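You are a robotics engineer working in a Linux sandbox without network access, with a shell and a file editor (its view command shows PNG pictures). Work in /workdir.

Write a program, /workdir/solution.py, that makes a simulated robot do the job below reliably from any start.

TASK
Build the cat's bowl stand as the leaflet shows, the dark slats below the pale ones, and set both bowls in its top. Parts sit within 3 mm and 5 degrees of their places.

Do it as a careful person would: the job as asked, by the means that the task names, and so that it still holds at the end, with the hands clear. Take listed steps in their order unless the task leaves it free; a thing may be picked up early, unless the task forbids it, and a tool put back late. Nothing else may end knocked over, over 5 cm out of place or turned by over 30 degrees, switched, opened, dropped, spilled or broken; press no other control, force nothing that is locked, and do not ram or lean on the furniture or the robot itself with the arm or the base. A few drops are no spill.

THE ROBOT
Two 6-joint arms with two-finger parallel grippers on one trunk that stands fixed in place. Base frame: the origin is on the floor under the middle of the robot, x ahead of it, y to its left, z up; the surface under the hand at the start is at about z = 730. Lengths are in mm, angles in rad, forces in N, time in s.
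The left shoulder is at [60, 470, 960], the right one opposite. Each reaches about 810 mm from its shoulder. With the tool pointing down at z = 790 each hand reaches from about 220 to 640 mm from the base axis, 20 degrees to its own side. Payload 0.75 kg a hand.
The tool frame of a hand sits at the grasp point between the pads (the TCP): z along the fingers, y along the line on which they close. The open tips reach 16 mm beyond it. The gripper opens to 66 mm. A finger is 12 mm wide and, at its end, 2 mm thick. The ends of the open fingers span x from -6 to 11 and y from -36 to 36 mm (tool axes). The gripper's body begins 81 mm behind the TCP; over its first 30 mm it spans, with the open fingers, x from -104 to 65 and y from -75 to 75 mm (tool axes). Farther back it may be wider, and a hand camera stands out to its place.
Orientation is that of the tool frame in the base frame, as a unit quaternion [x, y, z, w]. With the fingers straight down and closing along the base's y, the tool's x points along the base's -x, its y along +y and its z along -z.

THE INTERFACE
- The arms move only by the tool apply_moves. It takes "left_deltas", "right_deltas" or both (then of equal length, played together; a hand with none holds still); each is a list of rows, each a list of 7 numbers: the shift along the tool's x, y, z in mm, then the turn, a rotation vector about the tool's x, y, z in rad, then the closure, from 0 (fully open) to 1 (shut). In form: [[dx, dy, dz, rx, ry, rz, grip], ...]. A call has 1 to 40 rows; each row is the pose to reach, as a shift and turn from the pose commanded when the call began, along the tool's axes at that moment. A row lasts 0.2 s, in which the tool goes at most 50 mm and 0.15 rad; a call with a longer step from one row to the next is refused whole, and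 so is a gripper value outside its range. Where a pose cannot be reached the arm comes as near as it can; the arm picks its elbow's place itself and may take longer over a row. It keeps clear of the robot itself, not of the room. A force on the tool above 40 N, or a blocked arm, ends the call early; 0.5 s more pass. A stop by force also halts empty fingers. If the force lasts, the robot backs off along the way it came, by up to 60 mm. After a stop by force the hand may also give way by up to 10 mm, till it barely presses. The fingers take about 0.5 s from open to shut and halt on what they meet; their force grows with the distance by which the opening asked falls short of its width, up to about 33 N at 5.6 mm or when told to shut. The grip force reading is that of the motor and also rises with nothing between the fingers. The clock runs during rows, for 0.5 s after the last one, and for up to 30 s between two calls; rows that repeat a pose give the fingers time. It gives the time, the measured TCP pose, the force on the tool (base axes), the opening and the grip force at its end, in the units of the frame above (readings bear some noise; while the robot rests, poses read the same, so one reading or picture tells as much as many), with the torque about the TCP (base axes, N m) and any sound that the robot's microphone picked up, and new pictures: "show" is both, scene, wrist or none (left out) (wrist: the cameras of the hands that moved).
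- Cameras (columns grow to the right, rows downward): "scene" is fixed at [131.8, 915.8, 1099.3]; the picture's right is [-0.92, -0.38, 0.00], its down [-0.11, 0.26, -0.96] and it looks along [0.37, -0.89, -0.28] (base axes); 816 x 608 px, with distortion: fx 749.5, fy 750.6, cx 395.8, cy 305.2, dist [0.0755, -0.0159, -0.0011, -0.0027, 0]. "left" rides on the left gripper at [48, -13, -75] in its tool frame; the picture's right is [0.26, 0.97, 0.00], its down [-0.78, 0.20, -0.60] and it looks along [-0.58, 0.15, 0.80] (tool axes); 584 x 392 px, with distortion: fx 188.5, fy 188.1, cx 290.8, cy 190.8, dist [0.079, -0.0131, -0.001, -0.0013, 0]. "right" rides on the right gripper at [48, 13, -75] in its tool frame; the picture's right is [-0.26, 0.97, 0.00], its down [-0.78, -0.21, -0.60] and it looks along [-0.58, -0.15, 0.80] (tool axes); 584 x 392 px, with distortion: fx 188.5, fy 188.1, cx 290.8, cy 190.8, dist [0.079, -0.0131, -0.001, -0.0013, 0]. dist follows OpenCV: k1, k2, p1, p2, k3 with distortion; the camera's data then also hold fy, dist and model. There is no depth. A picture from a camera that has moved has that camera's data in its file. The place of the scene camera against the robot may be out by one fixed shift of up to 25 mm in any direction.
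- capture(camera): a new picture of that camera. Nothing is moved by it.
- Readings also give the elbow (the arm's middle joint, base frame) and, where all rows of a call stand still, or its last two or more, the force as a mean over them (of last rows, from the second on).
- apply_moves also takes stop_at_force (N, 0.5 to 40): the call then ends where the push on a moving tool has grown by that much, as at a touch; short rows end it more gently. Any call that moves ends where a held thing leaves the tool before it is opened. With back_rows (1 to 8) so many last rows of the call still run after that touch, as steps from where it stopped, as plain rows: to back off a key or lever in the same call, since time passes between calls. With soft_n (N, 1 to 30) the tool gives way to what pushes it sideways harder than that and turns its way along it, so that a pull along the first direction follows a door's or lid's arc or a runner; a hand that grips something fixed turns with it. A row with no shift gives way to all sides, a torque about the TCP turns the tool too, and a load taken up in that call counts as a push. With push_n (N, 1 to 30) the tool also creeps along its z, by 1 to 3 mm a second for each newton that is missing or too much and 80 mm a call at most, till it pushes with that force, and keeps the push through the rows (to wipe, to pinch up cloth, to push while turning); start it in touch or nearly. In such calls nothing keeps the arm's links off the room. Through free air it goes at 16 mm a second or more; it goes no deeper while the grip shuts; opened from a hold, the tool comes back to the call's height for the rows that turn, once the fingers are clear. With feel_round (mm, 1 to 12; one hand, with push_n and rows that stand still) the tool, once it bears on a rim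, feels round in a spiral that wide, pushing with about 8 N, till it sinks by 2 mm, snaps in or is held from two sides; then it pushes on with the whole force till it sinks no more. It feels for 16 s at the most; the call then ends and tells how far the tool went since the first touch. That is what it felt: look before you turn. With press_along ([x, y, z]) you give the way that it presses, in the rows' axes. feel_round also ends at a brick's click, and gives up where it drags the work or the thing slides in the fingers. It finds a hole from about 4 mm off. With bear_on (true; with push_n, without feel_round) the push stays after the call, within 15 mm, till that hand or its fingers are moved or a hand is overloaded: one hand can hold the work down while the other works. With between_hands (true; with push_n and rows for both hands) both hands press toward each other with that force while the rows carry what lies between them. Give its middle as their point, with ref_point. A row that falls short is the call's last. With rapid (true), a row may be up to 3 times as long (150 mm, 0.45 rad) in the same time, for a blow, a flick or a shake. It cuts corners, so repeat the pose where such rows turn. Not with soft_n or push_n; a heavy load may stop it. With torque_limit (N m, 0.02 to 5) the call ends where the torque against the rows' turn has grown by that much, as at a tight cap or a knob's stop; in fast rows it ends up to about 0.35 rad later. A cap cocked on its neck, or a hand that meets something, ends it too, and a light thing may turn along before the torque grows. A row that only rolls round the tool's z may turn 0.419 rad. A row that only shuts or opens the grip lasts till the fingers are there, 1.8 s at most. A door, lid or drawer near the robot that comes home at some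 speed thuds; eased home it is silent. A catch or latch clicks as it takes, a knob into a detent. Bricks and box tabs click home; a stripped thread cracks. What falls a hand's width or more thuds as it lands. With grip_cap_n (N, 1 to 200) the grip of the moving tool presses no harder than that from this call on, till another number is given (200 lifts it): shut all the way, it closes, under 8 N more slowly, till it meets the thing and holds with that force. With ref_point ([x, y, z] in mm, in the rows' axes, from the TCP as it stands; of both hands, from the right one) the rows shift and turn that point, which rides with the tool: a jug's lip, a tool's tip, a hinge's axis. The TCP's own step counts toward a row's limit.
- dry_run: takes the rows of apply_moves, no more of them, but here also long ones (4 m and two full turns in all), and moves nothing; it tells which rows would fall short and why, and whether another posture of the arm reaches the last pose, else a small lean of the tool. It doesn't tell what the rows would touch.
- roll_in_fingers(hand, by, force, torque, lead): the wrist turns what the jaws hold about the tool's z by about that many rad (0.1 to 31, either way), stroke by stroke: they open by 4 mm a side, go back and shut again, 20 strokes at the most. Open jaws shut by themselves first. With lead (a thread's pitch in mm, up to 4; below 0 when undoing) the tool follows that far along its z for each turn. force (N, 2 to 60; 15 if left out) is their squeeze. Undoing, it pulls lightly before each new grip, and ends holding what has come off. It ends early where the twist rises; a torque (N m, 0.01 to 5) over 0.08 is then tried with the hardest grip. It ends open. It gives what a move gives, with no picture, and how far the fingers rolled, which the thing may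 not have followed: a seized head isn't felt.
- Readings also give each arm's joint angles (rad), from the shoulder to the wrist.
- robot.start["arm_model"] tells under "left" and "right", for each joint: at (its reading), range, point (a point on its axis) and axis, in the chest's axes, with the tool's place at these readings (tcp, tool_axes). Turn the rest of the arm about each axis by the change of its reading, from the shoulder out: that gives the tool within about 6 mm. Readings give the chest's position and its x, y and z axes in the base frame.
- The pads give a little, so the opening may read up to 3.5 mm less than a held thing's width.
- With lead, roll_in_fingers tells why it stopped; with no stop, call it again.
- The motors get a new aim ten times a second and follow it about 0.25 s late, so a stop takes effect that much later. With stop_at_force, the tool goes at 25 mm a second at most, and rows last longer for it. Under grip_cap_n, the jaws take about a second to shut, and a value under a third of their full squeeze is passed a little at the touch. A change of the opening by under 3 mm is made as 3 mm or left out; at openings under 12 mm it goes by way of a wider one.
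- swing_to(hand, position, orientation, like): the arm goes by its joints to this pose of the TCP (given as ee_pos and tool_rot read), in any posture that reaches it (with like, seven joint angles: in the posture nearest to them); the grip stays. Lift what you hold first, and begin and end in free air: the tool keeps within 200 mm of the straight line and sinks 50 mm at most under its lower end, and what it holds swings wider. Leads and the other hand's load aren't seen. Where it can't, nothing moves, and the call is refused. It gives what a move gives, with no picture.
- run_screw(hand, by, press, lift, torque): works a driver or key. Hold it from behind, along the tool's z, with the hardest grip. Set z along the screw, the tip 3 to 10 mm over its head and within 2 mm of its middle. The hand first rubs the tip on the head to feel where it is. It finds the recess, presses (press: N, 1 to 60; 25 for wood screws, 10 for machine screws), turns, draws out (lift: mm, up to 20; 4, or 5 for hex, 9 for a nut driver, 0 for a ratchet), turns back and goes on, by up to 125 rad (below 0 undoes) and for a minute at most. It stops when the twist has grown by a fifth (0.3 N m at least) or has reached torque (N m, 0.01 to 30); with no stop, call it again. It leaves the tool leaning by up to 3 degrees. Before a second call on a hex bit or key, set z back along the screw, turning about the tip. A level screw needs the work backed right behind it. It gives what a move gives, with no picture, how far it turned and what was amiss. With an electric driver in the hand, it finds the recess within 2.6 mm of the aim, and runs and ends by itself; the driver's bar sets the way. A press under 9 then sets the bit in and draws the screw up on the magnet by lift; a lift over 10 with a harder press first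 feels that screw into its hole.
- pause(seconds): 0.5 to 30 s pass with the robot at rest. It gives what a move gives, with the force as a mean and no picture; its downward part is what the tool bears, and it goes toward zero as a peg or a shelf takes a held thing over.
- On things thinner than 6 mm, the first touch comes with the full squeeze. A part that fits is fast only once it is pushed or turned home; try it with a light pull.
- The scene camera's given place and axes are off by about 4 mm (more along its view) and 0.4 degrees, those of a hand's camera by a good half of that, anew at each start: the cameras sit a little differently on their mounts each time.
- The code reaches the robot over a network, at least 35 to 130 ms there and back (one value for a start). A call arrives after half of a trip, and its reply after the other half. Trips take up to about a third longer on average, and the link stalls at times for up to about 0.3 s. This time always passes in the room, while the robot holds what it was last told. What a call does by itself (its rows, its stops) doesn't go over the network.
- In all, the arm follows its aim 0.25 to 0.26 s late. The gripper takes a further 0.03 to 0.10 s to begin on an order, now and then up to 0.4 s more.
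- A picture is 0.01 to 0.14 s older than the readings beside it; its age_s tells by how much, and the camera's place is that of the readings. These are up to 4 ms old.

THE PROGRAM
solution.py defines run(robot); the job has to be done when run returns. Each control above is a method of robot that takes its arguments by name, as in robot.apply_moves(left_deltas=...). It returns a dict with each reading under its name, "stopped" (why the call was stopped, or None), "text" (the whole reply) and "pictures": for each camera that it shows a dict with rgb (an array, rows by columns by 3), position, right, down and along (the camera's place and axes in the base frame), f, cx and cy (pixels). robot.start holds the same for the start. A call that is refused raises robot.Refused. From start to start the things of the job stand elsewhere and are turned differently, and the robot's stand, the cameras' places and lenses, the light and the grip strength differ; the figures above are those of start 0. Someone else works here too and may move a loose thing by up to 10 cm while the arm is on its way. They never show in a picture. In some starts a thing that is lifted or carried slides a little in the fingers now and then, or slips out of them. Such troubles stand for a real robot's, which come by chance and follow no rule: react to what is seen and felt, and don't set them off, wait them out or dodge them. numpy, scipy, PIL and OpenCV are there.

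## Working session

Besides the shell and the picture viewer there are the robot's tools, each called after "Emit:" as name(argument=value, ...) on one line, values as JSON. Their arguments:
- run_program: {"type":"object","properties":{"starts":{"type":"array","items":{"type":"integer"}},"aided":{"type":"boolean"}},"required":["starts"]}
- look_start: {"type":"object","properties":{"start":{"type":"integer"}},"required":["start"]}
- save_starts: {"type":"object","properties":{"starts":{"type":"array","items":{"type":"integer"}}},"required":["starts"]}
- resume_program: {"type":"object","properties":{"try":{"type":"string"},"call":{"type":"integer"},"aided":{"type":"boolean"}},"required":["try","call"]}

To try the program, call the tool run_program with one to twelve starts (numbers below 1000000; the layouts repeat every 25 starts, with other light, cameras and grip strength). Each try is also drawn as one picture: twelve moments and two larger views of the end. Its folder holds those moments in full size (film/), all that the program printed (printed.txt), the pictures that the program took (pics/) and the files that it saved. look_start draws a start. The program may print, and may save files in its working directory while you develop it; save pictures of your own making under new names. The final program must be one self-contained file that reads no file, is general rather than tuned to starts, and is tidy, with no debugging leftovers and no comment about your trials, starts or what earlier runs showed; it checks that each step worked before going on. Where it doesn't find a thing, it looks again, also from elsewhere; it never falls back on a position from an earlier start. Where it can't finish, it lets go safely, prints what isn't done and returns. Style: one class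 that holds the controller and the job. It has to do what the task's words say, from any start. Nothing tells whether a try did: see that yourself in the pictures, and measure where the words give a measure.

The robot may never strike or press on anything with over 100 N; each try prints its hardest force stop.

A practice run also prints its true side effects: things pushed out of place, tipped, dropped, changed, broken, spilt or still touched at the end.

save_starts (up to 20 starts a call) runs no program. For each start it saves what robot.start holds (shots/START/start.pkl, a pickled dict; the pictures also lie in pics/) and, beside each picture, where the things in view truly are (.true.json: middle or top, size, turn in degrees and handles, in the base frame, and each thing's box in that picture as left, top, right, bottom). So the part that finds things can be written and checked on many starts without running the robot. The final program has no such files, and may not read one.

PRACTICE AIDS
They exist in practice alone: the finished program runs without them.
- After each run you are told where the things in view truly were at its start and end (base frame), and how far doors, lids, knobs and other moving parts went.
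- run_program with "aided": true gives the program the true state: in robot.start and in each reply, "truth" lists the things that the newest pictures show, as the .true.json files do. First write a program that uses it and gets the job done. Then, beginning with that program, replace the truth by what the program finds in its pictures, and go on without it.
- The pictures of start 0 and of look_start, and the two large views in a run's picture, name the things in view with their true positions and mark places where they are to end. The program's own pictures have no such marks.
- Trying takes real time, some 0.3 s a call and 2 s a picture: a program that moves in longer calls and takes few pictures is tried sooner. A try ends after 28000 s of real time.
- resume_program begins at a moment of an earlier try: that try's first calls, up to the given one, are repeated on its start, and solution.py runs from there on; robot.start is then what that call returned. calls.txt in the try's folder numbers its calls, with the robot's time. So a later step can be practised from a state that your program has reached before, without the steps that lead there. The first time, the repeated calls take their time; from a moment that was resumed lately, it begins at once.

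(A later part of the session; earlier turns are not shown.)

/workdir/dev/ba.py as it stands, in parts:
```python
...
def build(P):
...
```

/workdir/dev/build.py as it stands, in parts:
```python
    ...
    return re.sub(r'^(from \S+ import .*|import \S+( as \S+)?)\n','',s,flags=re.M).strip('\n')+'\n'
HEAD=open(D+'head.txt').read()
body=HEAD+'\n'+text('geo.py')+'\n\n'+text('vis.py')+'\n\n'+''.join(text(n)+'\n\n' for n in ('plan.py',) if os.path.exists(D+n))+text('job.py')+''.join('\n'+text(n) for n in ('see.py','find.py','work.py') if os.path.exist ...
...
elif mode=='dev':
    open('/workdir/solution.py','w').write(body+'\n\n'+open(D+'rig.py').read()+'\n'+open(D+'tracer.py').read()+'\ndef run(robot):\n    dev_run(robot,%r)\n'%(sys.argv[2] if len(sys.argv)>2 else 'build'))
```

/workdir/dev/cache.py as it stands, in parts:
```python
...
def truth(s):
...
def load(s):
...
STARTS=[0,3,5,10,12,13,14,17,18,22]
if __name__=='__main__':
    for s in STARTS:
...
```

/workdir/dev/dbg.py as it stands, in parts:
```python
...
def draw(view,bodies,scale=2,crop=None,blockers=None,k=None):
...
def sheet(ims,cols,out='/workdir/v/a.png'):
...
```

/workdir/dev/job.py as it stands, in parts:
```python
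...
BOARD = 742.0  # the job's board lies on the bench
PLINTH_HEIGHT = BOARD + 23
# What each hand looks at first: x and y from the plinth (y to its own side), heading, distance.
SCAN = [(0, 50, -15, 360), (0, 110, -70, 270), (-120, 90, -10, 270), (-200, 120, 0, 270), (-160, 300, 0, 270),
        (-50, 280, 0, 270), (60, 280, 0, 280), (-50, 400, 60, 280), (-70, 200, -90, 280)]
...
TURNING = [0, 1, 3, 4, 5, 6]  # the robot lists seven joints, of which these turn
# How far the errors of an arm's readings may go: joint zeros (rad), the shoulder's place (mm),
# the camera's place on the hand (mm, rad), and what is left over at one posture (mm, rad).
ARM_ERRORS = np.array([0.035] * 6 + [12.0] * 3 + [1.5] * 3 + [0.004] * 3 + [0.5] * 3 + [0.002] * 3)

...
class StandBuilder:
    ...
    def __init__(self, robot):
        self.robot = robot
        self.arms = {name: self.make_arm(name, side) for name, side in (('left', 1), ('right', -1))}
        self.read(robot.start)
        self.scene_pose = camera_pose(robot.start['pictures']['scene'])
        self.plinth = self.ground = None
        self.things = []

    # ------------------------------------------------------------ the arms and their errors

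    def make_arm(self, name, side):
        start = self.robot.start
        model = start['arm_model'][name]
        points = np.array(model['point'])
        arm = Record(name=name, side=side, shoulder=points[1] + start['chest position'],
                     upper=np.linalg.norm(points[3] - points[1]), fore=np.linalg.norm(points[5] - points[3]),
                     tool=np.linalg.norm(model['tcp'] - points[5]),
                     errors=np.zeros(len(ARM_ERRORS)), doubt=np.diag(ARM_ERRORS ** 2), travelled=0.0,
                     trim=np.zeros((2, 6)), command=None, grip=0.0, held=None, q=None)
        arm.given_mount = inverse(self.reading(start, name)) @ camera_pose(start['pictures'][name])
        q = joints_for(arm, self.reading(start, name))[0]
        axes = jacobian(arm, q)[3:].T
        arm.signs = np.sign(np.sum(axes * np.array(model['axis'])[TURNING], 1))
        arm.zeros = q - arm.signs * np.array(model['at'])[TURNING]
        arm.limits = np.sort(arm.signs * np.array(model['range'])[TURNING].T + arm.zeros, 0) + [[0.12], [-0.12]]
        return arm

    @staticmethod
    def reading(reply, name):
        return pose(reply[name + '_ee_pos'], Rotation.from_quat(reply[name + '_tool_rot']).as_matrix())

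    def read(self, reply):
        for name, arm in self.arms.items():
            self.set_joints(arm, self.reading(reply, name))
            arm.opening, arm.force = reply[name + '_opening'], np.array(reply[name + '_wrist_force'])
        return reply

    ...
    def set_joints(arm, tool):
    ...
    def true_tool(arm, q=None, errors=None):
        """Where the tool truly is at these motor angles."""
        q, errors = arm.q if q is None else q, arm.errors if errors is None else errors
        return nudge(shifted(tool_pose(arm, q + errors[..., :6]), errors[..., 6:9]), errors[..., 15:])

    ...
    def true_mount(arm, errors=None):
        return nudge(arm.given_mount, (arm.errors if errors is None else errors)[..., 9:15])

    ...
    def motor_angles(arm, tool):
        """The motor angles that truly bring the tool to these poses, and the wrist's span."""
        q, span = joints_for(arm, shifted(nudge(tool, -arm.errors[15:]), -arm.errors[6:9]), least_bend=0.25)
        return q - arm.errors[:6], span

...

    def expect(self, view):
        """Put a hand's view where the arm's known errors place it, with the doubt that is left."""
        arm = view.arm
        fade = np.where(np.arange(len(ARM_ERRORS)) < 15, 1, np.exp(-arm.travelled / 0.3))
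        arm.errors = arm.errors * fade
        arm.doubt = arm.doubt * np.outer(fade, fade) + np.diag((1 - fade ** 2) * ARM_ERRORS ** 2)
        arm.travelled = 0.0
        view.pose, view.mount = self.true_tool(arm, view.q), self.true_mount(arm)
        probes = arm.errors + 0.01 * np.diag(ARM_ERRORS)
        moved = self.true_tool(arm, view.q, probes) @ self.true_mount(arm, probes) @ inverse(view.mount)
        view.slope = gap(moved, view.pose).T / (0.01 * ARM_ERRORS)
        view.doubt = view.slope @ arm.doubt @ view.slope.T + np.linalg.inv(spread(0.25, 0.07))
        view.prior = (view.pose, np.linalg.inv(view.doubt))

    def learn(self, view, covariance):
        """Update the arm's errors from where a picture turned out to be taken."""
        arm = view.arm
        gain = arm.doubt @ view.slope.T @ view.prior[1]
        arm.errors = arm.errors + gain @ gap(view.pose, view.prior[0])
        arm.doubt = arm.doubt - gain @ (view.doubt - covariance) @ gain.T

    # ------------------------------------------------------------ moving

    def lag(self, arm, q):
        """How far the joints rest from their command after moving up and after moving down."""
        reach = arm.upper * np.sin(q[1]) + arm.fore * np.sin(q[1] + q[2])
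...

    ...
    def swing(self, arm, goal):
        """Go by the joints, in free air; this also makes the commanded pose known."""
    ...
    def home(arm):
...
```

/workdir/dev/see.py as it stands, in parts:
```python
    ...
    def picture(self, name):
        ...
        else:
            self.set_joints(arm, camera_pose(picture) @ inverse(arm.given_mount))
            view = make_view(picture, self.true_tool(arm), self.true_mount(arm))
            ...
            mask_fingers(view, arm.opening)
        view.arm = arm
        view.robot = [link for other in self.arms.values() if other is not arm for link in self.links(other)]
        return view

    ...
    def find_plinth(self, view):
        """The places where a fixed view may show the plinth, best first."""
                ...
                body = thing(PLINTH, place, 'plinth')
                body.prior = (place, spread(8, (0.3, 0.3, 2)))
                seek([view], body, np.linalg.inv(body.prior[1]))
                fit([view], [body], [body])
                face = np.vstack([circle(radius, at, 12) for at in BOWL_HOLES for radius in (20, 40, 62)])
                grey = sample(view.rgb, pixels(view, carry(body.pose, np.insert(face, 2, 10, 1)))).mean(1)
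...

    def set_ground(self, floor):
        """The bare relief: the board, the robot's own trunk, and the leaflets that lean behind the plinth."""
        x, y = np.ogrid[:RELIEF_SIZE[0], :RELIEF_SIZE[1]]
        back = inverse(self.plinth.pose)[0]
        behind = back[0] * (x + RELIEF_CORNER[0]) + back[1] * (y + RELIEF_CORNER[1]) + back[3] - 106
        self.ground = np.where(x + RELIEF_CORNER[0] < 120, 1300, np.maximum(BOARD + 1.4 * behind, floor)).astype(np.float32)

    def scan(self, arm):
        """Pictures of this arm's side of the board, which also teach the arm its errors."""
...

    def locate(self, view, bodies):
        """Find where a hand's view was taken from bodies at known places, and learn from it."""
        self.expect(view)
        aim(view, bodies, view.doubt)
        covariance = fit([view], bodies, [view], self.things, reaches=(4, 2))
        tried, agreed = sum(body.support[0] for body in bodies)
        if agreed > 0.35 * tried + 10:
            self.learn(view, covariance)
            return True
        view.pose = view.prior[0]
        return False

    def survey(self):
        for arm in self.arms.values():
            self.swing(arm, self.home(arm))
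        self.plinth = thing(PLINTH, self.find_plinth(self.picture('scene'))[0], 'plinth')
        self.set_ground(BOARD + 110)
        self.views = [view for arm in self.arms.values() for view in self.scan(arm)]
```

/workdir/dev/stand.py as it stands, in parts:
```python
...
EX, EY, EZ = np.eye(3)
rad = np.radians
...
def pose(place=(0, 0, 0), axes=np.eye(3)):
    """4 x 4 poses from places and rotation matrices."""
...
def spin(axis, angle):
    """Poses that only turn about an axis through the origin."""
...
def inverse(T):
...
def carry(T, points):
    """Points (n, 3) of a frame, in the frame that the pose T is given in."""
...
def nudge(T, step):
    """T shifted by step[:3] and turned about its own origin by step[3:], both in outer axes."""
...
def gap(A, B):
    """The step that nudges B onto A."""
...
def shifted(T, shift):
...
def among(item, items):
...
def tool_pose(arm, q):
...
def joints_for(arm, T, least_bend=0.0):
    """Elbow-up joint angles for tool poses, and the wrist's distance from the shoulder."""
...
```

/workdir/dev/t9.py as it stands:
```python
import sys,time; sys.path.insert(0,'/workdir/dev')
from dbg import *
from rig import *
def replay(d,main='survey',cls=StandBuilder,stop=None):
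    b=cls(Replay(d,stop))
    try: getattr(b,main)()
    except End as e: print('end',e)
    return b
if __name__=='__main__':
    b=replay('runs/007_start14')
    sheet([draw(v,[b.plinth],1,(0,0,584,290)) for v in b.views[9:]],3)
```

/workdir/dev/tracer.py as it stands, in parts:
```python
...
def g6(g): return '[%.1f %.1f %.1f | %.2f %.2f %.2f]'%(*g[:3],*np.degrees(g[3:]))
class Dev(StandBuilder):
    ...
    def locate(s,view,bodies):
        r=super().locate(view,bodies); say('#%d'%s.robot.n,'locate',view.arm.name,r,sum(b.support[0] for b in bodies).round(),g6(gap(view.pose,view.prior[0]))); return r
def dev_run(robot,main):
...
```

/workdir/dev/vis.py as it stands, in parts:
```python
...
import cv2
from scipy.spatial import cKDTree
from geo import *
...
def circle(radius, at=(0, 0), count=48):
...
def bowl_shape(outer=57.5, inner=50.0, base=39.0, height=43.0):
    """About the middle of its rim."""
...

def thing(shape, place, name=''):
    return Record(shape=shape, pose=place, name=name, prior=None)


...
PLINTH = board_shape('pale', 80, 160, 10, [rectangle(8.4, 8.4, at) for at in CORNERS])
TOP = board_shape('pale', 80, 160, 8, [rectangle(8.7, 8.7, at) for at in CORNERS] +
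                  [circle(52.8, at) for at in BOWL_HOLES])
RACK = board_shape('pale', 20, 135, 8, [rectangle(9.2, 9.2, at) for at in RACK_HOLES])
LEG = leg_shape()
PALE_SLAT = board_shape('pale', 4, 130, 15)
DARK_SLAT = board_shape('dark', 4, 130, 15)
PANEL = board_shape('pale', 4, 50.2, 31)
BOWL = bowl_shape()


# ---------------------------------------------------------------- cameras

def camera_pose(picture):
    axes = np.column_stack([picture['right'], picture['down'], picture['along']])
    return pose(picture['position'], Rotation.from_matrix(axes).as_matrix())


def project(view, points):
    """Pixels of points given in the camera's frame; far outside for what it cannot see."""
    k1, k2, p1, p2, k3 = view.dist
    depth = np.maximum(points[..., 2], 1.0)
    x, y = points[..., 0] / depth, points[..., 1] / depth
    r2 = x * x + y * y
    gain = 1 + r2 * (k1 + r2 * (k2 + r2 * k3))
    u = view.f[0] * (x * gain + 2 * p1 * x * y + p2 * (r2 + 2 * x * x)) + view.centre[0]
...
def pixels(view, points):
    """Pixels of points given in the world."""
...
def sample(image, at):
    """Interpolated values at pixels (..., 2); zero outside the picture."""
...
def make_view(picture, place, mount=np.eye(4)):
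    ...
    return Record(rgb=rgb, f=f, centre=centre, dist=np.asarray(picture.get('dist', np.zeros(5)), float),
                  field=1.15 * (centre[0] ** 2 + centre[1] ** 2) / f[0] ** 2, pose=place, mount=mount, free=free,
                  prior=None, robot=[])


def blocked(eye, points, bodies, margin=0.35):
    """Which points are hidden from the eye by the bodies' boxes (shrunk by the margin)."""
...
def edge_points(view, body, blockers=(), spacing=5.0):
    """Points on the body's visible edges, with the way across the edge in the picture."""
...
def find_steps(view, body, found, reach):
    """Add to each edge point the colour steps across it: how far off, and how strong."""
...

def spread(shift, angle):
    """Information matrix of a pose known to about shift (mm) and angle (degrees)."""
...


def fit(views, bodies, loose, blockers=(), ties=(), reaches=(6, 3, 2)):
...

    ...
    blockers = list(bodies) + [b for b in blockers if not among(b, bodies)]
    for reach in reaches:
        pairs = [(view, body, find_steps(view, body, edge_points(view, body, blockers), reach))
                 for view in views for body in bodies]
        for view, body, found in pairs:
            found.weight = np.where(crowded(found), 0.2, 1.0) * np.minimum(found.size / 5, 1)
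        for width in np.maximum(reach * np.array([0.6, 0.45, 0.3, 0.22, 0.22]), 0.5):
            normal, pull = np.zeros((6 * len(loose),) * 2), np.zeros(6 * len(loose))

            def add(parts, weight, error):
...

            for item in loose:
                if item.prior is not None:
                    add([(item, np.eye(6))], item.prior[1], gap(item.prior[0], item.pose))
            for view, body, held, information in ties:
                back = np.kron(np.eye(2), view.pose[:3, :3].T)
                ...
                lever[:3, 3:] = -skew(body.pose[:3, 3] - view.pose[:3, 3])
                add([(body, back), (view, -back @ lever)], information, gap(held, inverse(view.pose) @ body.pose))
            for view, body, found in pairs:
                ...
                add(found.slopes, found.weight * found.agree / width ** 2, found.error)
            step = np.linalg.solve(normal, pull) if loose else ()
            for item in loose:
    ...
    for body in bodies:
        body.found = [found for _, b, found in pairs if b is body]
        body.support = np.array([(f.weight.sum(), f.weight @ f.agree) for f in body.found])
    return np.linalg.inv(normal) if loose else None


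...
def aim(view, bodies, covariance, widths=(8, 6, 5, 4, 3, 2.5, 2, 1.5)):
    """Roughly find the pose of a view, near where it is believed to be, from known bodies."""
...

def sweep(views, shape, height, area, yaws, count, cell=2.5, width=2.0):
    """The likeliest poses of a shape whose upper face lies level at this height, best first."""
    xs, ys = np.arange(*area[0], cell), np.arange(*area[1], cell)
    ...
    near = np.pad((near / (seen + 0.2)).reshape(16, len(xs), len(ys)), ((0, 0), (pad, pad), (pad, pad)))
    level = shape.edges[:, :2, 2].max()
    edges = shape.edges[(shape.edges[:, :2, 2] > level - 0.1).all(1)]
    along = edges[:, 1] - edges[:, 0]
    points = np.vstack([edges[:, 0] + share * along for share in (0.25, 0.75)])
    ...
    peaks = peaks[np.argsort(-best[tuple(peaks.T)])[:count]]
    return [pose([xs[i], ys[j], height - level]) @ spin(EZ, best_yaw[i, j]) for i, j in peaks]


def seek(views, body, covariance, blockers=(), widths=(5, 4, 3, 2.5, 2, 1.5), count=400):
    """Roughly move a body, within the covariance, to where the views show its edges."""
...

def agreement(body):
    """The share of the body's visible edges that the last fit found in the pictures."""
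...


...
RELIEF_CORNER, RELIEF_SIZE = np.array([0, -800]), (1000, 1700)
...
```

```bash
cd /workdir/dev; python - <<'E'
s=open('vis.py').read()
a=s.index('def spread(shift, angle):'); b=s.index('    for reach in reaches:\n        pairs')
s=s[:a]+'''def spread(shift, angle, place=np.eye(4)):
    """Covariance of a pose known to about shift (mm) and angle (degrees) along the axes of place."""
    axes = np.kron(np.eye(2), place[:3, :3])
    return axes @ np.diag(np.concatenate([np.broadcast_to(shift, 3), rad(np.broadcast_to(angle, 3))]) ** 2) @ axes.T


def belief(items, doubt):
    """What is known of some views or bodies before a fit: they are where they now stand, within a covariance."""
    return Record(items=items, poses=np.array([item.pose for item in items]), doubt=doubt)


def fit(views, bodies, beliefs, blockers=(), ties=(), reaches=(6, 3, 2)):
    """Move the items of the beliefs until the bodies' edges lie on the pictures' edges.

    A tie (view, body, pose, covariance) draws a body to a pose in that view's frame. Leaves in each belief
    the doubt that is left, and in each body its support: per view, the points tried and those that agree.
    """
    loose = [item for known in beliefs for item in known.items]
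    slot = {id(item): slice(6 * k, 6 * k + 6) for k, item in enumerate(loose)}
    firmness = block_diag(np.zeros((0, 0)), *[np.linalg.inv(known.doubt) for known in beliefs])
    blockers = list(bodies) + [b for b in blockers if not among(b, bodies)]
'''+s[b:]
s=s.replace('''            normal, pull = np.zeros((6 * len(loose),) * 2), np.zeros(6 * len(loose))
''','''            normal = firmness.copy()
            pull = firmness @ np.ravel([gap(place, item.pose) for known in beliefs
                                        for place, item in zip(known.poses, known.items)])
''').replace('''            for item in loose:
                if item.prior is not None:
                    add([(item, np.eye(6))], item.prior[1], gap(item.prior[0], item.pose))
            for view, body, held, information in ties:''','''            for view, body, held, doubt in ties:''').replace("(view, -back @ lever)], information, gap","(view, -back @ lever)], np.linalg.inv(doubt), gap")
s=s.replace('''    return np.linalg.inv(normal) if loose else None
''','''    left = np.linalg.inv(normal)
    for known in beliefs:
        rows = slice(slot[id(known.items[0])].start, slot[id(known.items[-1])].stop)
        known.left = left[rows, rows]
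''').replace("step = np.linalg.solve(normal, pull) if loose else ()","step = np.linalg.solve(normal, pull)")
s=s.replace('''        pairs = [(view, body, find_steps(view, body, edge_points(view, body, blockers), reach))
                 for view in views for body in bodies]
        for view, body, found in pairs:
            found.weight''','''        pairs = [(view, body, edge_points(view, body, blockers)) for view in views for body in bodies]
        pairs = [(view, body, find_steps(view, body, found, reach)) for view, body, found in pairs if len(found.at)]
        for view, body, found in pairs:
            found.weight''')
s=s.replace('''        body.found = [found for _, b, found in pairs if b is body]
        body.support = np.array([(f.weight.sum(), f.weight @ f.agree) for f in body.found])
''','''        body.support = np.zeros((len(views), 2))
    for view, body, found in pairs:
        body.support[[view is other for other in views]] = found.weight.sum(), found.weight @ found.agree
''')
s=s.replace("name=name, prior=None)","name=name)").replace("free=free,\n                  prior=None, robot=[])","free=free,\n                  robot=[])")
s=s.replace("def sweep(views, shape, height, area, yaws, count, cell=2.5, width=2.0):\n    \"\"\"The likeliest poses of a shape whose upper face lies level at this height, best first.\"\"\"","def sweep(views, shape, height, area, yaws, count, cell=2.5, width=2.0, attitude=np.eye(4)):\n    \"\"\"The likeliest poses of a shape that rests with its upper face level at this height, best first.\"\"\"")
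s=s.replace('''    level = shape.edges[:, :2, 2].max()
    edges = shape.edges[(shape.edges[:, :2, 2] > level - 0.1).all(1)]
''','''    edges = carry(attitude, shape.edges)
    level = edges[:, :2, 2].max()
    edges = edges[(edges[:, :2, 2] > level - 0.1).all(1)]
    edges[:, :2] = np.where(np.einsum('ni,ni->n', np.cross(edges[:, 1] - edges[:, 0], EZ), edges[:, 2] + edges[:, 3])
                            [:, None, None] > 0, edges[:, :2], edges[:, 1::-1])
''').replace("@ spin(EZ, best_yaw[i, j]) for i, j in peaks]","@ spin(EZ, best_yaw[i, j]) @ attitude for i, j in peaks]")
s=s.replace('''def agreement(body):''','''def best_views(views, body, count, blockers=()):
    """The views that show most of the body."""
    shown = np.array([len(edge_points(view, body, blockers).at) for view in views])
    return [views[k] for k in np.argsort(-shown)[:count] if shown[k] > 0.15 * shown.max()]


def face_colour(views, body, blockers=()):
    """The median colour of a slab's upper face."""
    local = np.stack(np.meshgrid(*[np.linspace(-0.6, 0.6, 5)] * 3), -1).reshape(-1, 3)
    up = np.argmax(np.abs(body.pose[2, :3]))
    local[:, up] = np.sign(body.pose[2, up])
    points, colours = carry(body.pose, local * body.shape.bounds[1]), [np.zeros((1, 3))]
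    for view in views:
        at = pixels(view, points)
        hidden = blocked((view.pose @ view.mount)[:3, 3], points, [b for b in blockers if b is not body] + view.robot)
        colours.append(sample(view.rgb, at)[(sample(view.free, at) > 0.99) & ~hidden])
    return np.median(np.vstack(colours), 0)


def orange(view):
    """Where the picture has the colour of the legs' wood."""
    if not hasattr(view, 'orange'):
        red, green, blue = np.log(cv2.GaussianBlur(view.rgb, (0, 0), 0.7) + 8).transpose(2, 0, 1)
        view.orange = (np.clip((red - green - 0.2) / 0.1, 0, 1) * np.clip((green - blue - 0.2) / 0.1, 0, 1)).astype(np.float32)
    return view.orange


def orange_rods(views, area, floor, count, blockers=(), cell=5.0):
    """Poses, with z along the rod, where the views agree on something orange of a leg's size."""
    low = np.array([area[0][0], area[1][0], floor + 1])
    size = (np.array([area[0][1], area[1][1], floor + 125]) - low) // cell
    grid = (np.stack(np.indices(size.astype(int)), -1) * cell + low).astype(np.float32)
    votes, seen = np.zeros((2,) + grid.shape[:3], np.float32)
    sights = []
    for view in views:
        at = pixels(view, grid)
        free = sample(view.free, at) > 0.99
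        sights.append((view, free, sample(orange(view), at) * free))
        votes += sights[-1][2]
    maybe = votes > 1.2
    for view, free, vote in sights:
        hidden = blocked((view.pose @ view.mount)[:3, 3], grid[maybe], list(blockers) + view.robot)
        seen[maybe] += np.where(hidden, vote[maybe], free[maybe])
    filled = np.clip((votes / (seen + 0.3) - 0.45) / 0.35, 0, 1) * maybe
    tilts = [(0, 0)] + [(tilt, heading) for tilt in (50, 64, 77, 90) for heading in range(0, 360 - 180 * (tilt == 90), 15)]
    turns = np.array([spin(EZ, rad(heading)) @ spin(EY, rad(tilt)) for tilt, heading in tilts])
    core = np.array([(*at, z) for z in np.linspace(-28, 28, 5) for at in circle(9, count=6)] + [(0, 0, -40), (0, 0, 40)] * 3)
    shell = np.array([(*at, z) for z in (-25, 0, 25) for at in circle(26, count=6)] + [(0, 0, -58), (0, 0, 58)] * 2)

    def share(centres, points):
        cells = np.round((centres[:, None, None] + carry(turns, points) - low) / cell).astype(int)
        inside = ((cells >= 0) & (cells < size)).all(-1)
        return (filled[tuple(np.moveaxis(cells * inside[..., None], -1, 0))] * inside).mean(-1)

    rods = []
    for _ in range(count):
        dense = uniform_filter(filled, 3)
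        centres = grid[dense > max(0.75 * dense.max(), 0.25)]
        centres = centres[::len(centres) // 1200 + 1]
        if len(centres):
            score = share(centres, core) - 0.5 * share(centres, shell)
            i, k = np.unravel_index(np.argmax(score), score.shape)
            rods.append(shifted(turns[k], centres[i]))
            local = carry(inverse(rods[-1]), grid)
            filled[(np.hypot(local[..., 0], local[..., 1]) < 24) & (np.abs(local[..., 2]) < 52)] = 0
    return rods


def agreement(body):''')
open('vis.py','w').write(s)

s=open('job.py').read()
a=s.index('    def expect(self, view):'); b=s.index('    # ------------------------------------------------------------ moving')
s=s[:a]+'''    def expect(self, views):
        """Put one hand's views where the arm's known errors place them; returns that belief."""
        arm, slopes = views[0].arm, []
        probes = arm.errors + 0.01 * np.diag(ARM_ERRORS)
        for view in views:
            view.pose, view.mount = self.true_tool(arm, view.q), self.true_mount(arm)
            moved = self.true_tool(arm, view.q, probes) @ self.true_mount(arm, probes) @ inverse(view.mount)
            slopes.append(gap(moved, view.pose).T / (0.01 * ARM_ERRORS))
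        slope = np.vstack(slopes)
        known = belief(views, slope @ arm.doubt @ slope.T + np.kron(np.eye(len(views)), spread(0.45, 0.12)))
        known.slope = slope
        return known

    @staticmethod
    def learn(known):
        """Update an arm's errors from where its pictures turned out to be taken."""
        arm = known.items[0].arm
        gain = arm.doubt @ known.slope.T @ np.linalg.inv(known.doubt)
        arm.errors = arm.errors + gain @ gap(np.array([view.pose for view in known.items]), known.poses).ravel()
        arm.doubt = arm.doubt - gain @ (known.doubt - known.left) @ gain.T + np.diag((0.01 * ARM_ERRORS) ** 2)

'''+s[b:]
s=s.replace('''# How far the errors of an arm's readings may go: joint zeros (rad), the shoulder's place (mm),
# the camera's place on the hand (mm, rad), and what is left over at one posture (mm, rad).''','''# How far the errors of an arm's readings may go: joint zeros (rad), the shoulder's place (mm),
# and the camera's place on the hand (mm, rad).''').replace(" + [0.5] * 3 + [0.002] * 3)",")")
s=s.replace(" travelled=0.0,\n","\n").replace("self.set_joints(arm, self.reading(reply, name))","arm.q = joints_for(arm, self.reading(reply, name))[0]")
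a=s.index('    @staticmethod\n    def set_joints'); b=s.index('    @staticmethod\n    def true_tool')
s=s[:a]+s[b:]
s=s.replace("return nudge(shifted(tool_pose(arm, q + errors[..., :6]), errors[..., 6:9]), errors[..., 15:])","return shifted(tool_pose(arm, q + errors[..., :6]), errors[..., 6:9])")
s=s.replace("shifted(nudge(tool, -arm.errors[15:]), -arm.errors[6:9])","shifted(tool, -arm.errors[6:9])").replace("[..., 9:15])","[..., 9:])")
s=s.replace("        self.things = []\n","        self.things = []\n        self.balance = {name: np.ones(3, np.float32) for name in ('scene', *self.arms)}\n")
open('job.py','w').write(s)

s=open('see.py').read()
s=s.replace("self.set_joints(arm, camera_pose(picture) @ inverse(arm.given_mount))","arm.q = joints_for(arm, camera_pose(picture) @ inverse(arm.given_mount))[0]")
s=s.replace("        view.arm = arm\n","        view.arm, view.rgb = arm, view.rgb * self.balance[name]\n")
s=s.replace('''                body.prior = (place, spread(8, (0.3, 0.3, 2)))
                seek([view], body, np.linalg.inv(body.prior[1]))
                fit([view], [body], [body])
''','''                known = belief([body], spread(8, (0.3, 0.3, 2)))
                seek([view], body, known.doubt)
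                fit([view], [body], [known])
''')
a=s.index('    def locate(self'); 
s=s[:a]+'''    def locate(self, view, bodies):
        """Find where a hand's view was taken from bodies at known places, and learn from it."""
        known = self.expect([view])
        aim(view, bodies, known.doubt)
        fit([view], bodies, [known], self.things, reaches=(4, 2))
        tried, agreed = sum(body.support[0] for body in bodies)
        if agreed > 0.35 * tried + 10:
            self.learn(known)
            return True
        view.pose = known.poses[0]
        return False

    def even_colours(self, name, views):
        """Take a camera's colour cast out, by the plinth's pale wood."""
        gain = PALE_WOOD / np.maximum(face_colour(views, self.plinth), 100)
        self.balance[name] = (gain / gain[1]).astype(np.float32)
        for view in views:
            view.rgb = view.rgb * self.balance[name]

    def scan_all(self):
        for arm in self.arms.values():
            self.swing(arm, self.home(arm))
        self.scene = self.picture('scene')
        self.plinth = thing(PLINTH, self.find_plinth(self.scene)[0], 'plinth')
        self.set_ground(BOARD + 110)
        self.views = []
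        for arm in self.arms.values():
            views = self.scan(arm)
            self.even_colours(arm.name, views)
            self.views += views
'''
s=s.replace('''        back = inverse(self.plinth.pose)[0]
        behind = back[0] * (x + RELIEF_CORNER[0]) + back[1] * (y + RELIEF_CORNER[1]) + back[3] - 106
''','''        behind, aside = (row[0] * (x + RELIEF_CORNER[0]) + row[1] * (y + RELIEF_CORNER[1]) + row[3]
                         for row in inverse(self.plinth.pose)[:2])
        behind -= np.where(np.abs(aside) < 215, 106, 180)
''')
open('see.py','w').write(s)
s=open('job.py').read()
s=s.replace("PLINTH_HEIGHT = BOARD + 23\n","PLINTH_HEIGHT = BOARD + 23\nPALE_WOOD = np.array([245, 230, 203])\n")
open('job.py','w').write(s)
s=open('head.txt').read()
s=s.replace("from scipy.spatial import cKDTree","from scipy.linalg import block_diag\nfrom scipy.ndimage import uniform_filter\nfrom scipy.spatial import cKDTree")
open('head.txt','w').write(s)
s=open('tracer.py').read()
s=s.replace(",g6(gap(view.pose,view.prior[0])))",",g6(gap(view.pose,s.true_tool(view.arm,view.q))))")
open('tracer.py','w').write(s)
E
cat > find.py <<'E'
    # ------------------------------------------------------------ finding the parts

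    def area(self):
        """Where on the bench parts may lie."""
        x, y = self.plinth.pose[:2, 3]
        return (x - 300, x + 200), (y - 560, y + 520)

    def settle(self, views, body, doubt):
        """Move a roughly placed body onto its edges in the views; returns how well it agrees with them."""
        views, known = best_views(views, body, 7, self.things), belief([body], doubt)
        if not views:
            return 0.0
        seek(views[:5], body, doubt, self.things, (3, 2.5, 2, 1.5, 1.2))
        fit(views, [body], [known], self.things, reaches=(3, 2))
        return agreement(body)

    def turn_grooves(self, views, leg):
        """Turn a leg by quarters till its grooves lie where the views show them; returns the lead of the best."""
        views, options = best_views(views, leg, 7, self.things), []
        for quarter in range(4):
            option = thing(LEG, leg.pose @ spin(EZ, quarter * np.pi / 2))
            fit(views, [option], [belief([option], spread(1.5, 3))], [b for b in self.things if b is not leg], reaches=(2, 2))
            options.append((option.support.sum(0) @ (-0.4, 1), option))
        options.sort(key=lambda item: -item[0])
        leg.pose, leg.support = options[0][1].pose, options[0][1].support
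        return options[0][0] - options[1][0]

    def leg_candidates(self, views, count):
        for place in orange_rods(views, self.area(), BOARD, count, self.things):
            options = []
            for roll in rad([0, 30, 60]):
                leg = thing(LEG, place @ spin(EZ, roll))
                options.append((self.settle(views, leg, spread((2.5, 2.5, 4), (5, 5, 12), leg.pose)), leg))
            leg = max(options, key=lambda item: item[0])[1]
            self.turn_grooves(views, leg)
            yield self.settle(views, leg, spread(1.5, 3)), leg

    def slab_candidates(self, views, shape, count):
        for height, attitude, shift, angle in RESTS[shape.name]:
            yaws = [0] if shape is BOWL else np.arange(0, np.pi, 5 / shape.bounds[1, 1])
            for place in sweep(views, shape, BOARD + height, self.area(), yaws, count, attitude=attitude):
                body = thing(shape, place)
                score = self.settle(views, body, spread(shift, angle, place))
                if shape.kind in ('pale', 'dark'):
                    red, green, blue = face_colour(views, body, self.things) + 8
                    fits = green < 135 and red > 1.1 * green if shape.kind == 'dark' else green > 150 or shape is TOP
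                    score *= fits
                yield score, body

    def search(self, views, shape, count):
        """Add up to count bodies of this shape that the views show to the known things; returns them."""
        options = self.leg_candidates(views, count + 1) if shape is LEG else self.slab_candidates(views, shape, count + 3)
        found = []
        for score, body in sorted(options, key=lambda item: -item[0]):
            if len(found) < count and score > 0.3 and not any(overlap(body, other) for other in self.things):
                found.append(body)
                self.things.append(body)
                body.score = score
        return found
E
python - <<'E'
s=open('/workdir/dev/vis.py').read()
s=s.replace('''BOWL = bowl_shape()
''','''BOWL = bowl_shape()
for _n,_s in dict(plinth=PLINTH,top=TOP,rack=RACK,leg=LEG,pale=PALE_SLAT,dark=DARK_SLAT,panel=PANEL,bowl=BOWL).items(): _s.name=_n
# How each may rest: the height of its upper face, its attitude, and how far its place and turn may be off.
UPRIGHT = np.eye(4)
RESTS = {'rack': [(16, UPRIGHT, (4, 4, 1), (0.3, 0.3, 2))], 'top': [(34, UPRIGHT, (4, 4, 2), (1, 1, 2))],
         'pale': [(31, UPRIGHT, (2.5, 10, 1.5), (0.7, 6, 1.5))], 'dark': [(31, UPRIGHT, (2.5, 10, 1.5), (0.7, 6, 1.5))],
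         'panel': [(62, UPRIGHT, (2.5, 5, 1.5), (1, 4, 3))], 'bowl': [(43, UPRIGHT, (6, 6, 5), (10, 10, 0.1))]}


def overlap(first, second):
    """Whether two bodies would fill the same space."""
    for a, b in ((first, second), (second, first)):
        inner = carry(inverse(b.pose) @ a.pose, a.shape.points * 0.7 + a.shape.bounds.mean(0) * 0.3)[:, None]
        if ((inner > b.shape.boxes[:, 0]) & (inner < b.shape.boxes[:, 1])).all(2).any(1).mean() > 0.1:
            return True
    return False
''')
open('/workdir/dev/vis.py','w').write(s)
E
sed -i "s/main='survey'/main='scan_all'/" t9.py
cat > t11.py <<'E'
from cache import *
NAMES={'top':'stand top','leg':'grooved leg','pale':'pale side slat','dark':'dark side slat','panel':'end panel','bowl':'cat bowl'}
def report(b,s,found):
    T=truth(s); out=[]
    for f in found:
        P=b.back@f.pose; c=P[:3,3]-(21.5*P[:3,2] if f.shape is BOWL else 0); n=f.shape.name
        C=[t for t in T if t['name']==NAMES.get(n)] or [dict(centre=b.plinth.pose[:3,3]-b.off+[-150,0,-5],yaw=-90,tilt=0)]
        t=min(C,key=lambda t:np.linalg.norm(c-t['centre'])); e=c-t['centre']
        tilt=np.degrees(np.arccos(abs(P[2,2]))); yaw=np.degrees(np.arctan2(P[1,0],P[0,0]))
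        if n=='leg' and P[2,2]<0: yaw-=90
        dy=(yaw-t['yaw']+180)%360-180 if n=='leg' else (yaw-t['yaw'])%180-90
        if n=='bowl' or (n=='leg' and t['tilt']>10): dy=0
        bad=np.abs(e).max()>3 or abs(dy)>4 or abs(tilt-min(t['tilt'],180-t['tilt']))>5
        out.append('%s %.2f'%(n,f.score)+(' BAD %s dy%.0f tilt %.0f/%d'%(e.round(),dy,tilt,t['tilt']) if bad else ''))
    return ', '.join(out)
if __name__=='__main__':
  for s in (map(int,sys.argv[1:]) if sys.argv[1:] else STARTS):
    b=load(s); b.things=[b.plinth]; t=time.time(); found=[]; ts=[]
    for shape,n in ((RACK,1),(TOP,1),(LEG,4),(PALE_SLAT,2),(DARK_SLAT,2),(PANEL,2),(BOWL,2)):
        f=b.search(b.views,shape,n); found+=f; ts.append(round(time.time()-t)); t=time.time()
        if len(f)<n: print('   MISSING',shape.name)
    print(s,ts,report(b,s,found),flush=True)
E
python build.py; cd ..; python dev/cache.py; cd dev; export OMP_NUM_THREADS=1; (python t11.py 0 3 5 10 12 > ../v/o1.txt 2>&1 &  python t11.py 13 14 17 18 22 > ../v/o2.txt 2>&1; wait); cat ../v/o1.txt ../v/o2.txt
```

```text
0 [2, 2, 5, 1, 1, 1, 1] rack 0.57, top 0.63, leg 0.61, leg 0.55, leg 0.44, leg 0.42, pale 0.53 BAD [ 0.  1. -0.] dy-0 tilt 6/0, pale 0.43, dark 0.65, dark 0.54, panel 0.55, panel 0.49, bowl 0.49 BAD [-1. -1. -3.] dy0 tilt 2/0, bowl 0.47
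   MISSING bowl
3 [2, 2, 4, 1, 1, 1, 1] rack 0.62, top 0.60, leg 0.52, leg 0.51, leg 0.51, leg 0.47, pale 0.60, pale 0.53, dark 0.60, dark 0.51, panel 0.49, panel 0.47, bowl 0.45
5 [2, 2, 5, 1, 1, 1, 1] rack 0.54, top 0.44, leg 0.47, leg 0.47, leg 0.42, leg 0.35, pale 0.68, pale 0.56, dark 0.62, dark 0.53, panel 0.44 BAD [ 1.  4. -2.] dy1 tilt 1/0, panel 0.42 BAD [-0.  3.  0.] dy-0 tilt 0/0, bowl 0.52, bowl 0.46
10 [2, 2, 5, 1, 1, 1, 1] rack 0.61, top 0.61, leg 0.50, leg 0.44, leg 0.44, leg 0.38, pale 0.55, pale 0.45 BAD [-1.  1.  0.] dy0 tilt 7/0, dark 0.60, dark 0.52, panel 0.52, panel 0.44, bowl 0.45, bowl 0.40
12 [2, 2, 5, 1, 1, 1, 1] rack 0.63, top 0.52, leg 0.51, leg 0.50, leg 0.48, leg 0.47, pale 0.61, pale 0.49, dark 0.61, dark 0.59, panel 0.49 BAD [ 1.  4. -2.] dy0 tilt 1/0, panel 0.45 BAD [-1.  3. -2.] dy-1 tilt 0/0, bowl 0.52 BAD [-0. -2. -3.] dy0 tilt 1/0, bowl 0.48
13 [2, 2, 3, 1, 1, 1, 1] rack 0.66, top 0.72, leg 0.57, leg 0.56, leg 0.52, leg 0.45 BAD [-1.  2.  4.] dy0 tilt 0/0, pale 0.56, pale 0.55 BAD [-4.  0.  1.] dy-0 tilt 1/0, dark 0.63, dark 0.53, panel 0.60, panel 0.55, bowl 0.49, bowl 0.47
   MISSING leg
14 [2, 2, 4, 1, 1, 1, 1] rack 0.54, top 0.51, leg 0.46, leg 0.45, leg 0.41 BAD [-2.  1.  4.] dy-0 tilt 0/0, pale 0.54 BAD [-0.  1.  0.] dy-0 tilt 6/0, pale 0.49, dark 0.60, dark 0.48, panel 0.45, panel 0.43 BAD [ 1.  4. -3.] dy0 tilt 1/0, bowl 0.46, bowl 0.45
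   MISSING pale
17 [2, 2, 5, 1, 1, 1, 1] rack 0.60, top 0.65, leg 0.52, leg 0.48, leg 0.48, leg 0.48, pale 0.51 BAD [-7.  3.  0.] dy-0 tilt 14/0, dark 0.65, dark 0.57, panel 0.47, panel 0.40, bowl 0.54, bowl 0.47
18 [2, 2, 4, 1, 1, 1, 1] rack 0.50, top 0.61, leg 0.48, leg 0.48, leg 0.47, leg 0.45, pale 0.65, pale 0.51 BAD [ 0. -4.  0.] dy0 tilt 11/0, dark 0.58, dark 0.54, panel 0.50, panel 0.40, bowl 0.42, bowl 0.37 BAD [-0. -1. -3.] dy0 tilt 0/0
22 [2, 2, 5, 1, 1, 1, 1] rack 0.49, top 0.64, leg 0.49, leg 0.49, leg 0.38, leg 0.37, pale 0.56, pale 0.51, dark 0.58, dark 0.52, panel 0.53, panel 0.47 BAD [-1.  3.  2.] dy-1 tilt 4/0, bowl 0.44, bowl 0.33 BAD [124. 290.  -2.] dy0 tilt 13/0
```

```bash
cd /workdir/dev; python - <<'E'
s=open('vis.py').read()
s=s.replace("found.weight.sum(), found.weight @ found.agree","found.weight.sum(), found.weight @ np.minimum(found.agree / 0.65, 1)")
s=s.replace("def thing(shape, place, name=''):\n    return Record(shape=shape, pose=place, name=name)","def thing(shape, place):\n    return Record(shape=shape, pose=place)")
open('vis.py','w').write(s)
s=open('see.py').read()
s=s.replace(", 'plinth')",")").replace("agreed > 0.35 * tried + 10","agreed > 0.45 * tried + 12")
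open('see.py','w').write(s)
s=open('find.py').read()
s=s.replace("body = thing(shape, place)\n                score = self.settle(views, body, spread(shift, angle, place))","body = thing(shape, place)\n                score = self.settle(views, body, spread(shift, angle, place))")
s=s.replace("score > 0.3 and","score > 0.45 and")
s=s.replace('''                if shape.kind in ('pale', 'dark'):
                    red, green, blue = face_colour(views, body, self.things) + 8
                    fits = green < 135 and red > 1.1 * green if shape.kind == 'dark' else green > 150 or shape is TOP
                    score *= fits
                yield score, body
''','''                red, green, blue = face_colour(views, body, self.things) + 8
                yield score * {'dark': green < 135 and red > 1.1 * green, 'steel': red < 1.1 * blue,
                               'pale': green > 150 or shape is TOP}[shape.kind], body
''')
s+='''
    def refit(self, views):
        """Fit all known things and the hands' views to each other, with the plinth as the fixed point."""
        hands = [self.expect(own) for arm in self.arms.values() for own in [[v for v in views if v.arm is arm]] if own]
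        fit(views, self.things, hands + [belief([body], resting_doubt(body)) for body in self.things if body is not self.plinth],
            reaches=(4, 3, 2))
        for known in hands:
            self.learn(known)

    def find_all(self):
        views = self.views
        self.things = [self.plinth]
        for shapes in ((RACK, TOP), KIT, KIT):
            for shape in shapes:
                missing = COUNT[shape.name] - sum(body.shape is shape for body in self.things)
                if missing:
                    self.search(views, shape, missing)
            for arm in self.arms.values():
                arm.doubt = np.diag(ARM_ERRORS ** 2) / 9
            self.refit(views)
            self.things = [body for body in self.things if body is self.plinth or agreement(body) > 0.45]
'''
open('find.py','w').write(s)
s=open('vis.py').read()
s=s.replace('''def overlap(first''','''KIT = (RACK, TOP, LEG, DARK_SLAT, PALE_SLAT, PANEL, BOWL)
COUNT = dict(rack=1, top=1, leg=4, dark=2, pale=2, panel=2, bowl=2)


def resting_doubt(body):
    """How far a body that was found may be off, given that it rests on something."""
    if body.shape is LEG:
        return spread(3, 5)
    return spread(*RESTS[body.shape.name][0][2:], body.pose)


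def overlap(first''')
open('vis.py','w').write(s)
s=open('t11.py').read()
s=s[:s.index("    b=load(s); b.things")]+'''    b=load(s); t=time.time(); b.find_all()
    for f in b.things: f.score=agreement(f)
    print(s,round(time.time()-t),len(b.things),report(b,s,b.things[1:]),flush=True)
    pickle.dump(([(o.shape.name,o.pose) for o in b.things],[(v.pose,v.mount) for v in b.views],{k:(a.errors,a.doubt) for k,a in b.arms.items()}),open(f'/workdir/v/found{s}.pkl','wb'))
'''
open('t11.py','w').write(s)
E
cat > par.sh <<'E'
#!/bin/bash
export OMP_NUM_THREADS=1 OPENBLAS_NUM_THREADS=1
cd /workdir/dev; python build.py
python $1 0 3 5 10 12 > ../v/o1.txt 2>&1 &
python $1 13 14 17 18 22 > ../v/o2.txt 2>&1; wait; cat ../v/o1.txt ../v/o2.txt
E
chmod +x par.sh; ./par.sh t11.py
```

```text
0 16 15 rack 0.95, top 0.94, leg 0.86, leg 0.84, leg 0.84, leg 0.84, dark 0.87, dark 0.80, pale 0.66 BAD [ 0.  4. -1.] dy0 tilt 14/0, pale 0.71 BAD [ 0. -0. -7.] dy-0 tilt 1/0, panel 0.82, panel 0.79, bowl 0.71 BAD [-1. -0. -3.] dy0 tilt 1/0, bowl 0.73 BAD [-0.  0. -4.] dy0 tilt 1/0
3 15 14 rack 0.94, top 0.95, leg 0.80, leg 0.76, leg 0.77, leg 0.79, dark 0.84, dark 0.84, pale 0.94, pale 0.77, panel 0.80, panel 0.75, bowl 0.66 BAD [-0. -1. -4.] dy0 tilt 1/0
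5 16 14 rack 0.92, top 0.94, leg 0.80, leg 0.77, leg 0.81, leg 0.75, dark 0.86, dark 0.84, pale 0.91, pale 0.83, panel 0.79, panel 0.74, bowl 0.72 BAD [-0.  1. -4.] dy0 tilt 1/0
10 16 15 rack 0.91, top 0.92, leg 0.81, leg 0.74, leg 0.74, leg 0.69, dark 0.84, dark 0.81, pale 0.77, pale 0.87, panel 0.77, panel 0.72, bowl 0.67 BAD [-1. -1. -3.] dy0 tilt 2/0, bowl 0.59 BAD [ 1. -1. -6.] dy0 tilt 1/0
12 15 15 rack 0.93, top 0.94, leg 0.86, leg 0.77, leg 0.76, leg 0.76, dark 0.82, dark 0.84, pale 0.82, pale 0.80, panel 0.78, panel 0.72, bowl 0.76 BAD [-1. -1. -3.] dy0 tilt 1/0, bowl 0.69 BAD [-1. -1. -4.] dy0 tilt 1/0
13 14 15 rack 0.95, top 0.97, leg 0.86, leg 0.82, leg 0.79, leg 0.74, dark 0.86, dark 0.80, pale 0.87, pale 0.80, panel 0.86, panel 0.86, bowl 0.75 BAD [-0.  1. -3.] dy0 tilt 15/15, bowl 0.71
14 16 15 rack 0.89, top 0.93, leg 0.81, leg 0.80, leg 0.75, leg 0.75, dark 0.84, dark 0.76, pale 0.87, pale 0.79, panel 0.75, panel 0.75, bowl 0.72 BAD [ 0.  3. -3.] dy0 tilt 16/16, bowl 0.66 BAD [-1. -0. -3.] dy0 tilt 2/0
17 16 14 rack 0.90, top 0.93, leg 0.84, leg 0.82, leg 0.79, leg 0.68, dark 0.88, dark 0.83, pale 0.67 BAD [-1.  1. -1.] dy-0 tilt 6/0, panel 0.79, panel 0.75, bowl 0.80 BAD [ 0. -0. -5.] dy0 tilt 16/16, bowl 0.77 BAD [-0. -2. -4.] dy0 tilt 1/0
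18 15 15 rack 0.90, top 0.96, leg 0.80, leg 0.79, leg 0.80, leg 0.78, dark 0.85, dark 0.77, pale 0.91, pale 0.78 BAD [ 0. -3. -0.] dy-0 tilt 7/0, panel 0.84, panel 0.81, bowl 0.63, bowl 0.51
22 18 13 rack 0.92, top 0.97, leg 0.86, leg 0.78, leg 0.73, dark 0.83, dark 0.77, pale 0.87, pale 0.80, panel 0.85, panel 0.79, bowl 0.68
```

```bash
cd /workdir/dev; cat >> cache.py <<'E'
SH={s.name:s for s in (PLINTH,)+KIT}
def load_found(s):
    b=load(s); th,vs,ar=pickle.load(open(f'/workdir/v/found{s}.pkl','rb'))
    b.things=[thing(SH[n],p) for n,p in th]; b.plinth=b.things[0]
    for v,(p,m) in zip(b.views,vs): v.pose,v.mount=p,m
    for k,(e,d) in ar.items(): b.arms[k].errors,b.arms[k].doubt=e,d
    return b
def crop_of(v,body,size=(150,110)):
    c=pixels(v,body.pose[None,:3,3])[0]; x=int(np.clip(c[0]-size[0]/2,0,584-size[0])); y=int(np.clip(c[1]-size[1]/2,0,392-size[1])); return (x,y,x+size[0],y+size[1])
E
python - <<'E'
from cache import *
from t3 import load as oldload
V=oldload('/workdir/runs/004_start0/log.pkl')
ims=[draw(V[20],[],4,(0,20,200,190)),draw(V[20],[],4,(200,0,400,170)),draw(V[19],[],4,(190,50,390,220)),draw(V[21],[],4,(150,0,350,170))]
sheet(ims,2)
E
```

```text
(no output)
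```

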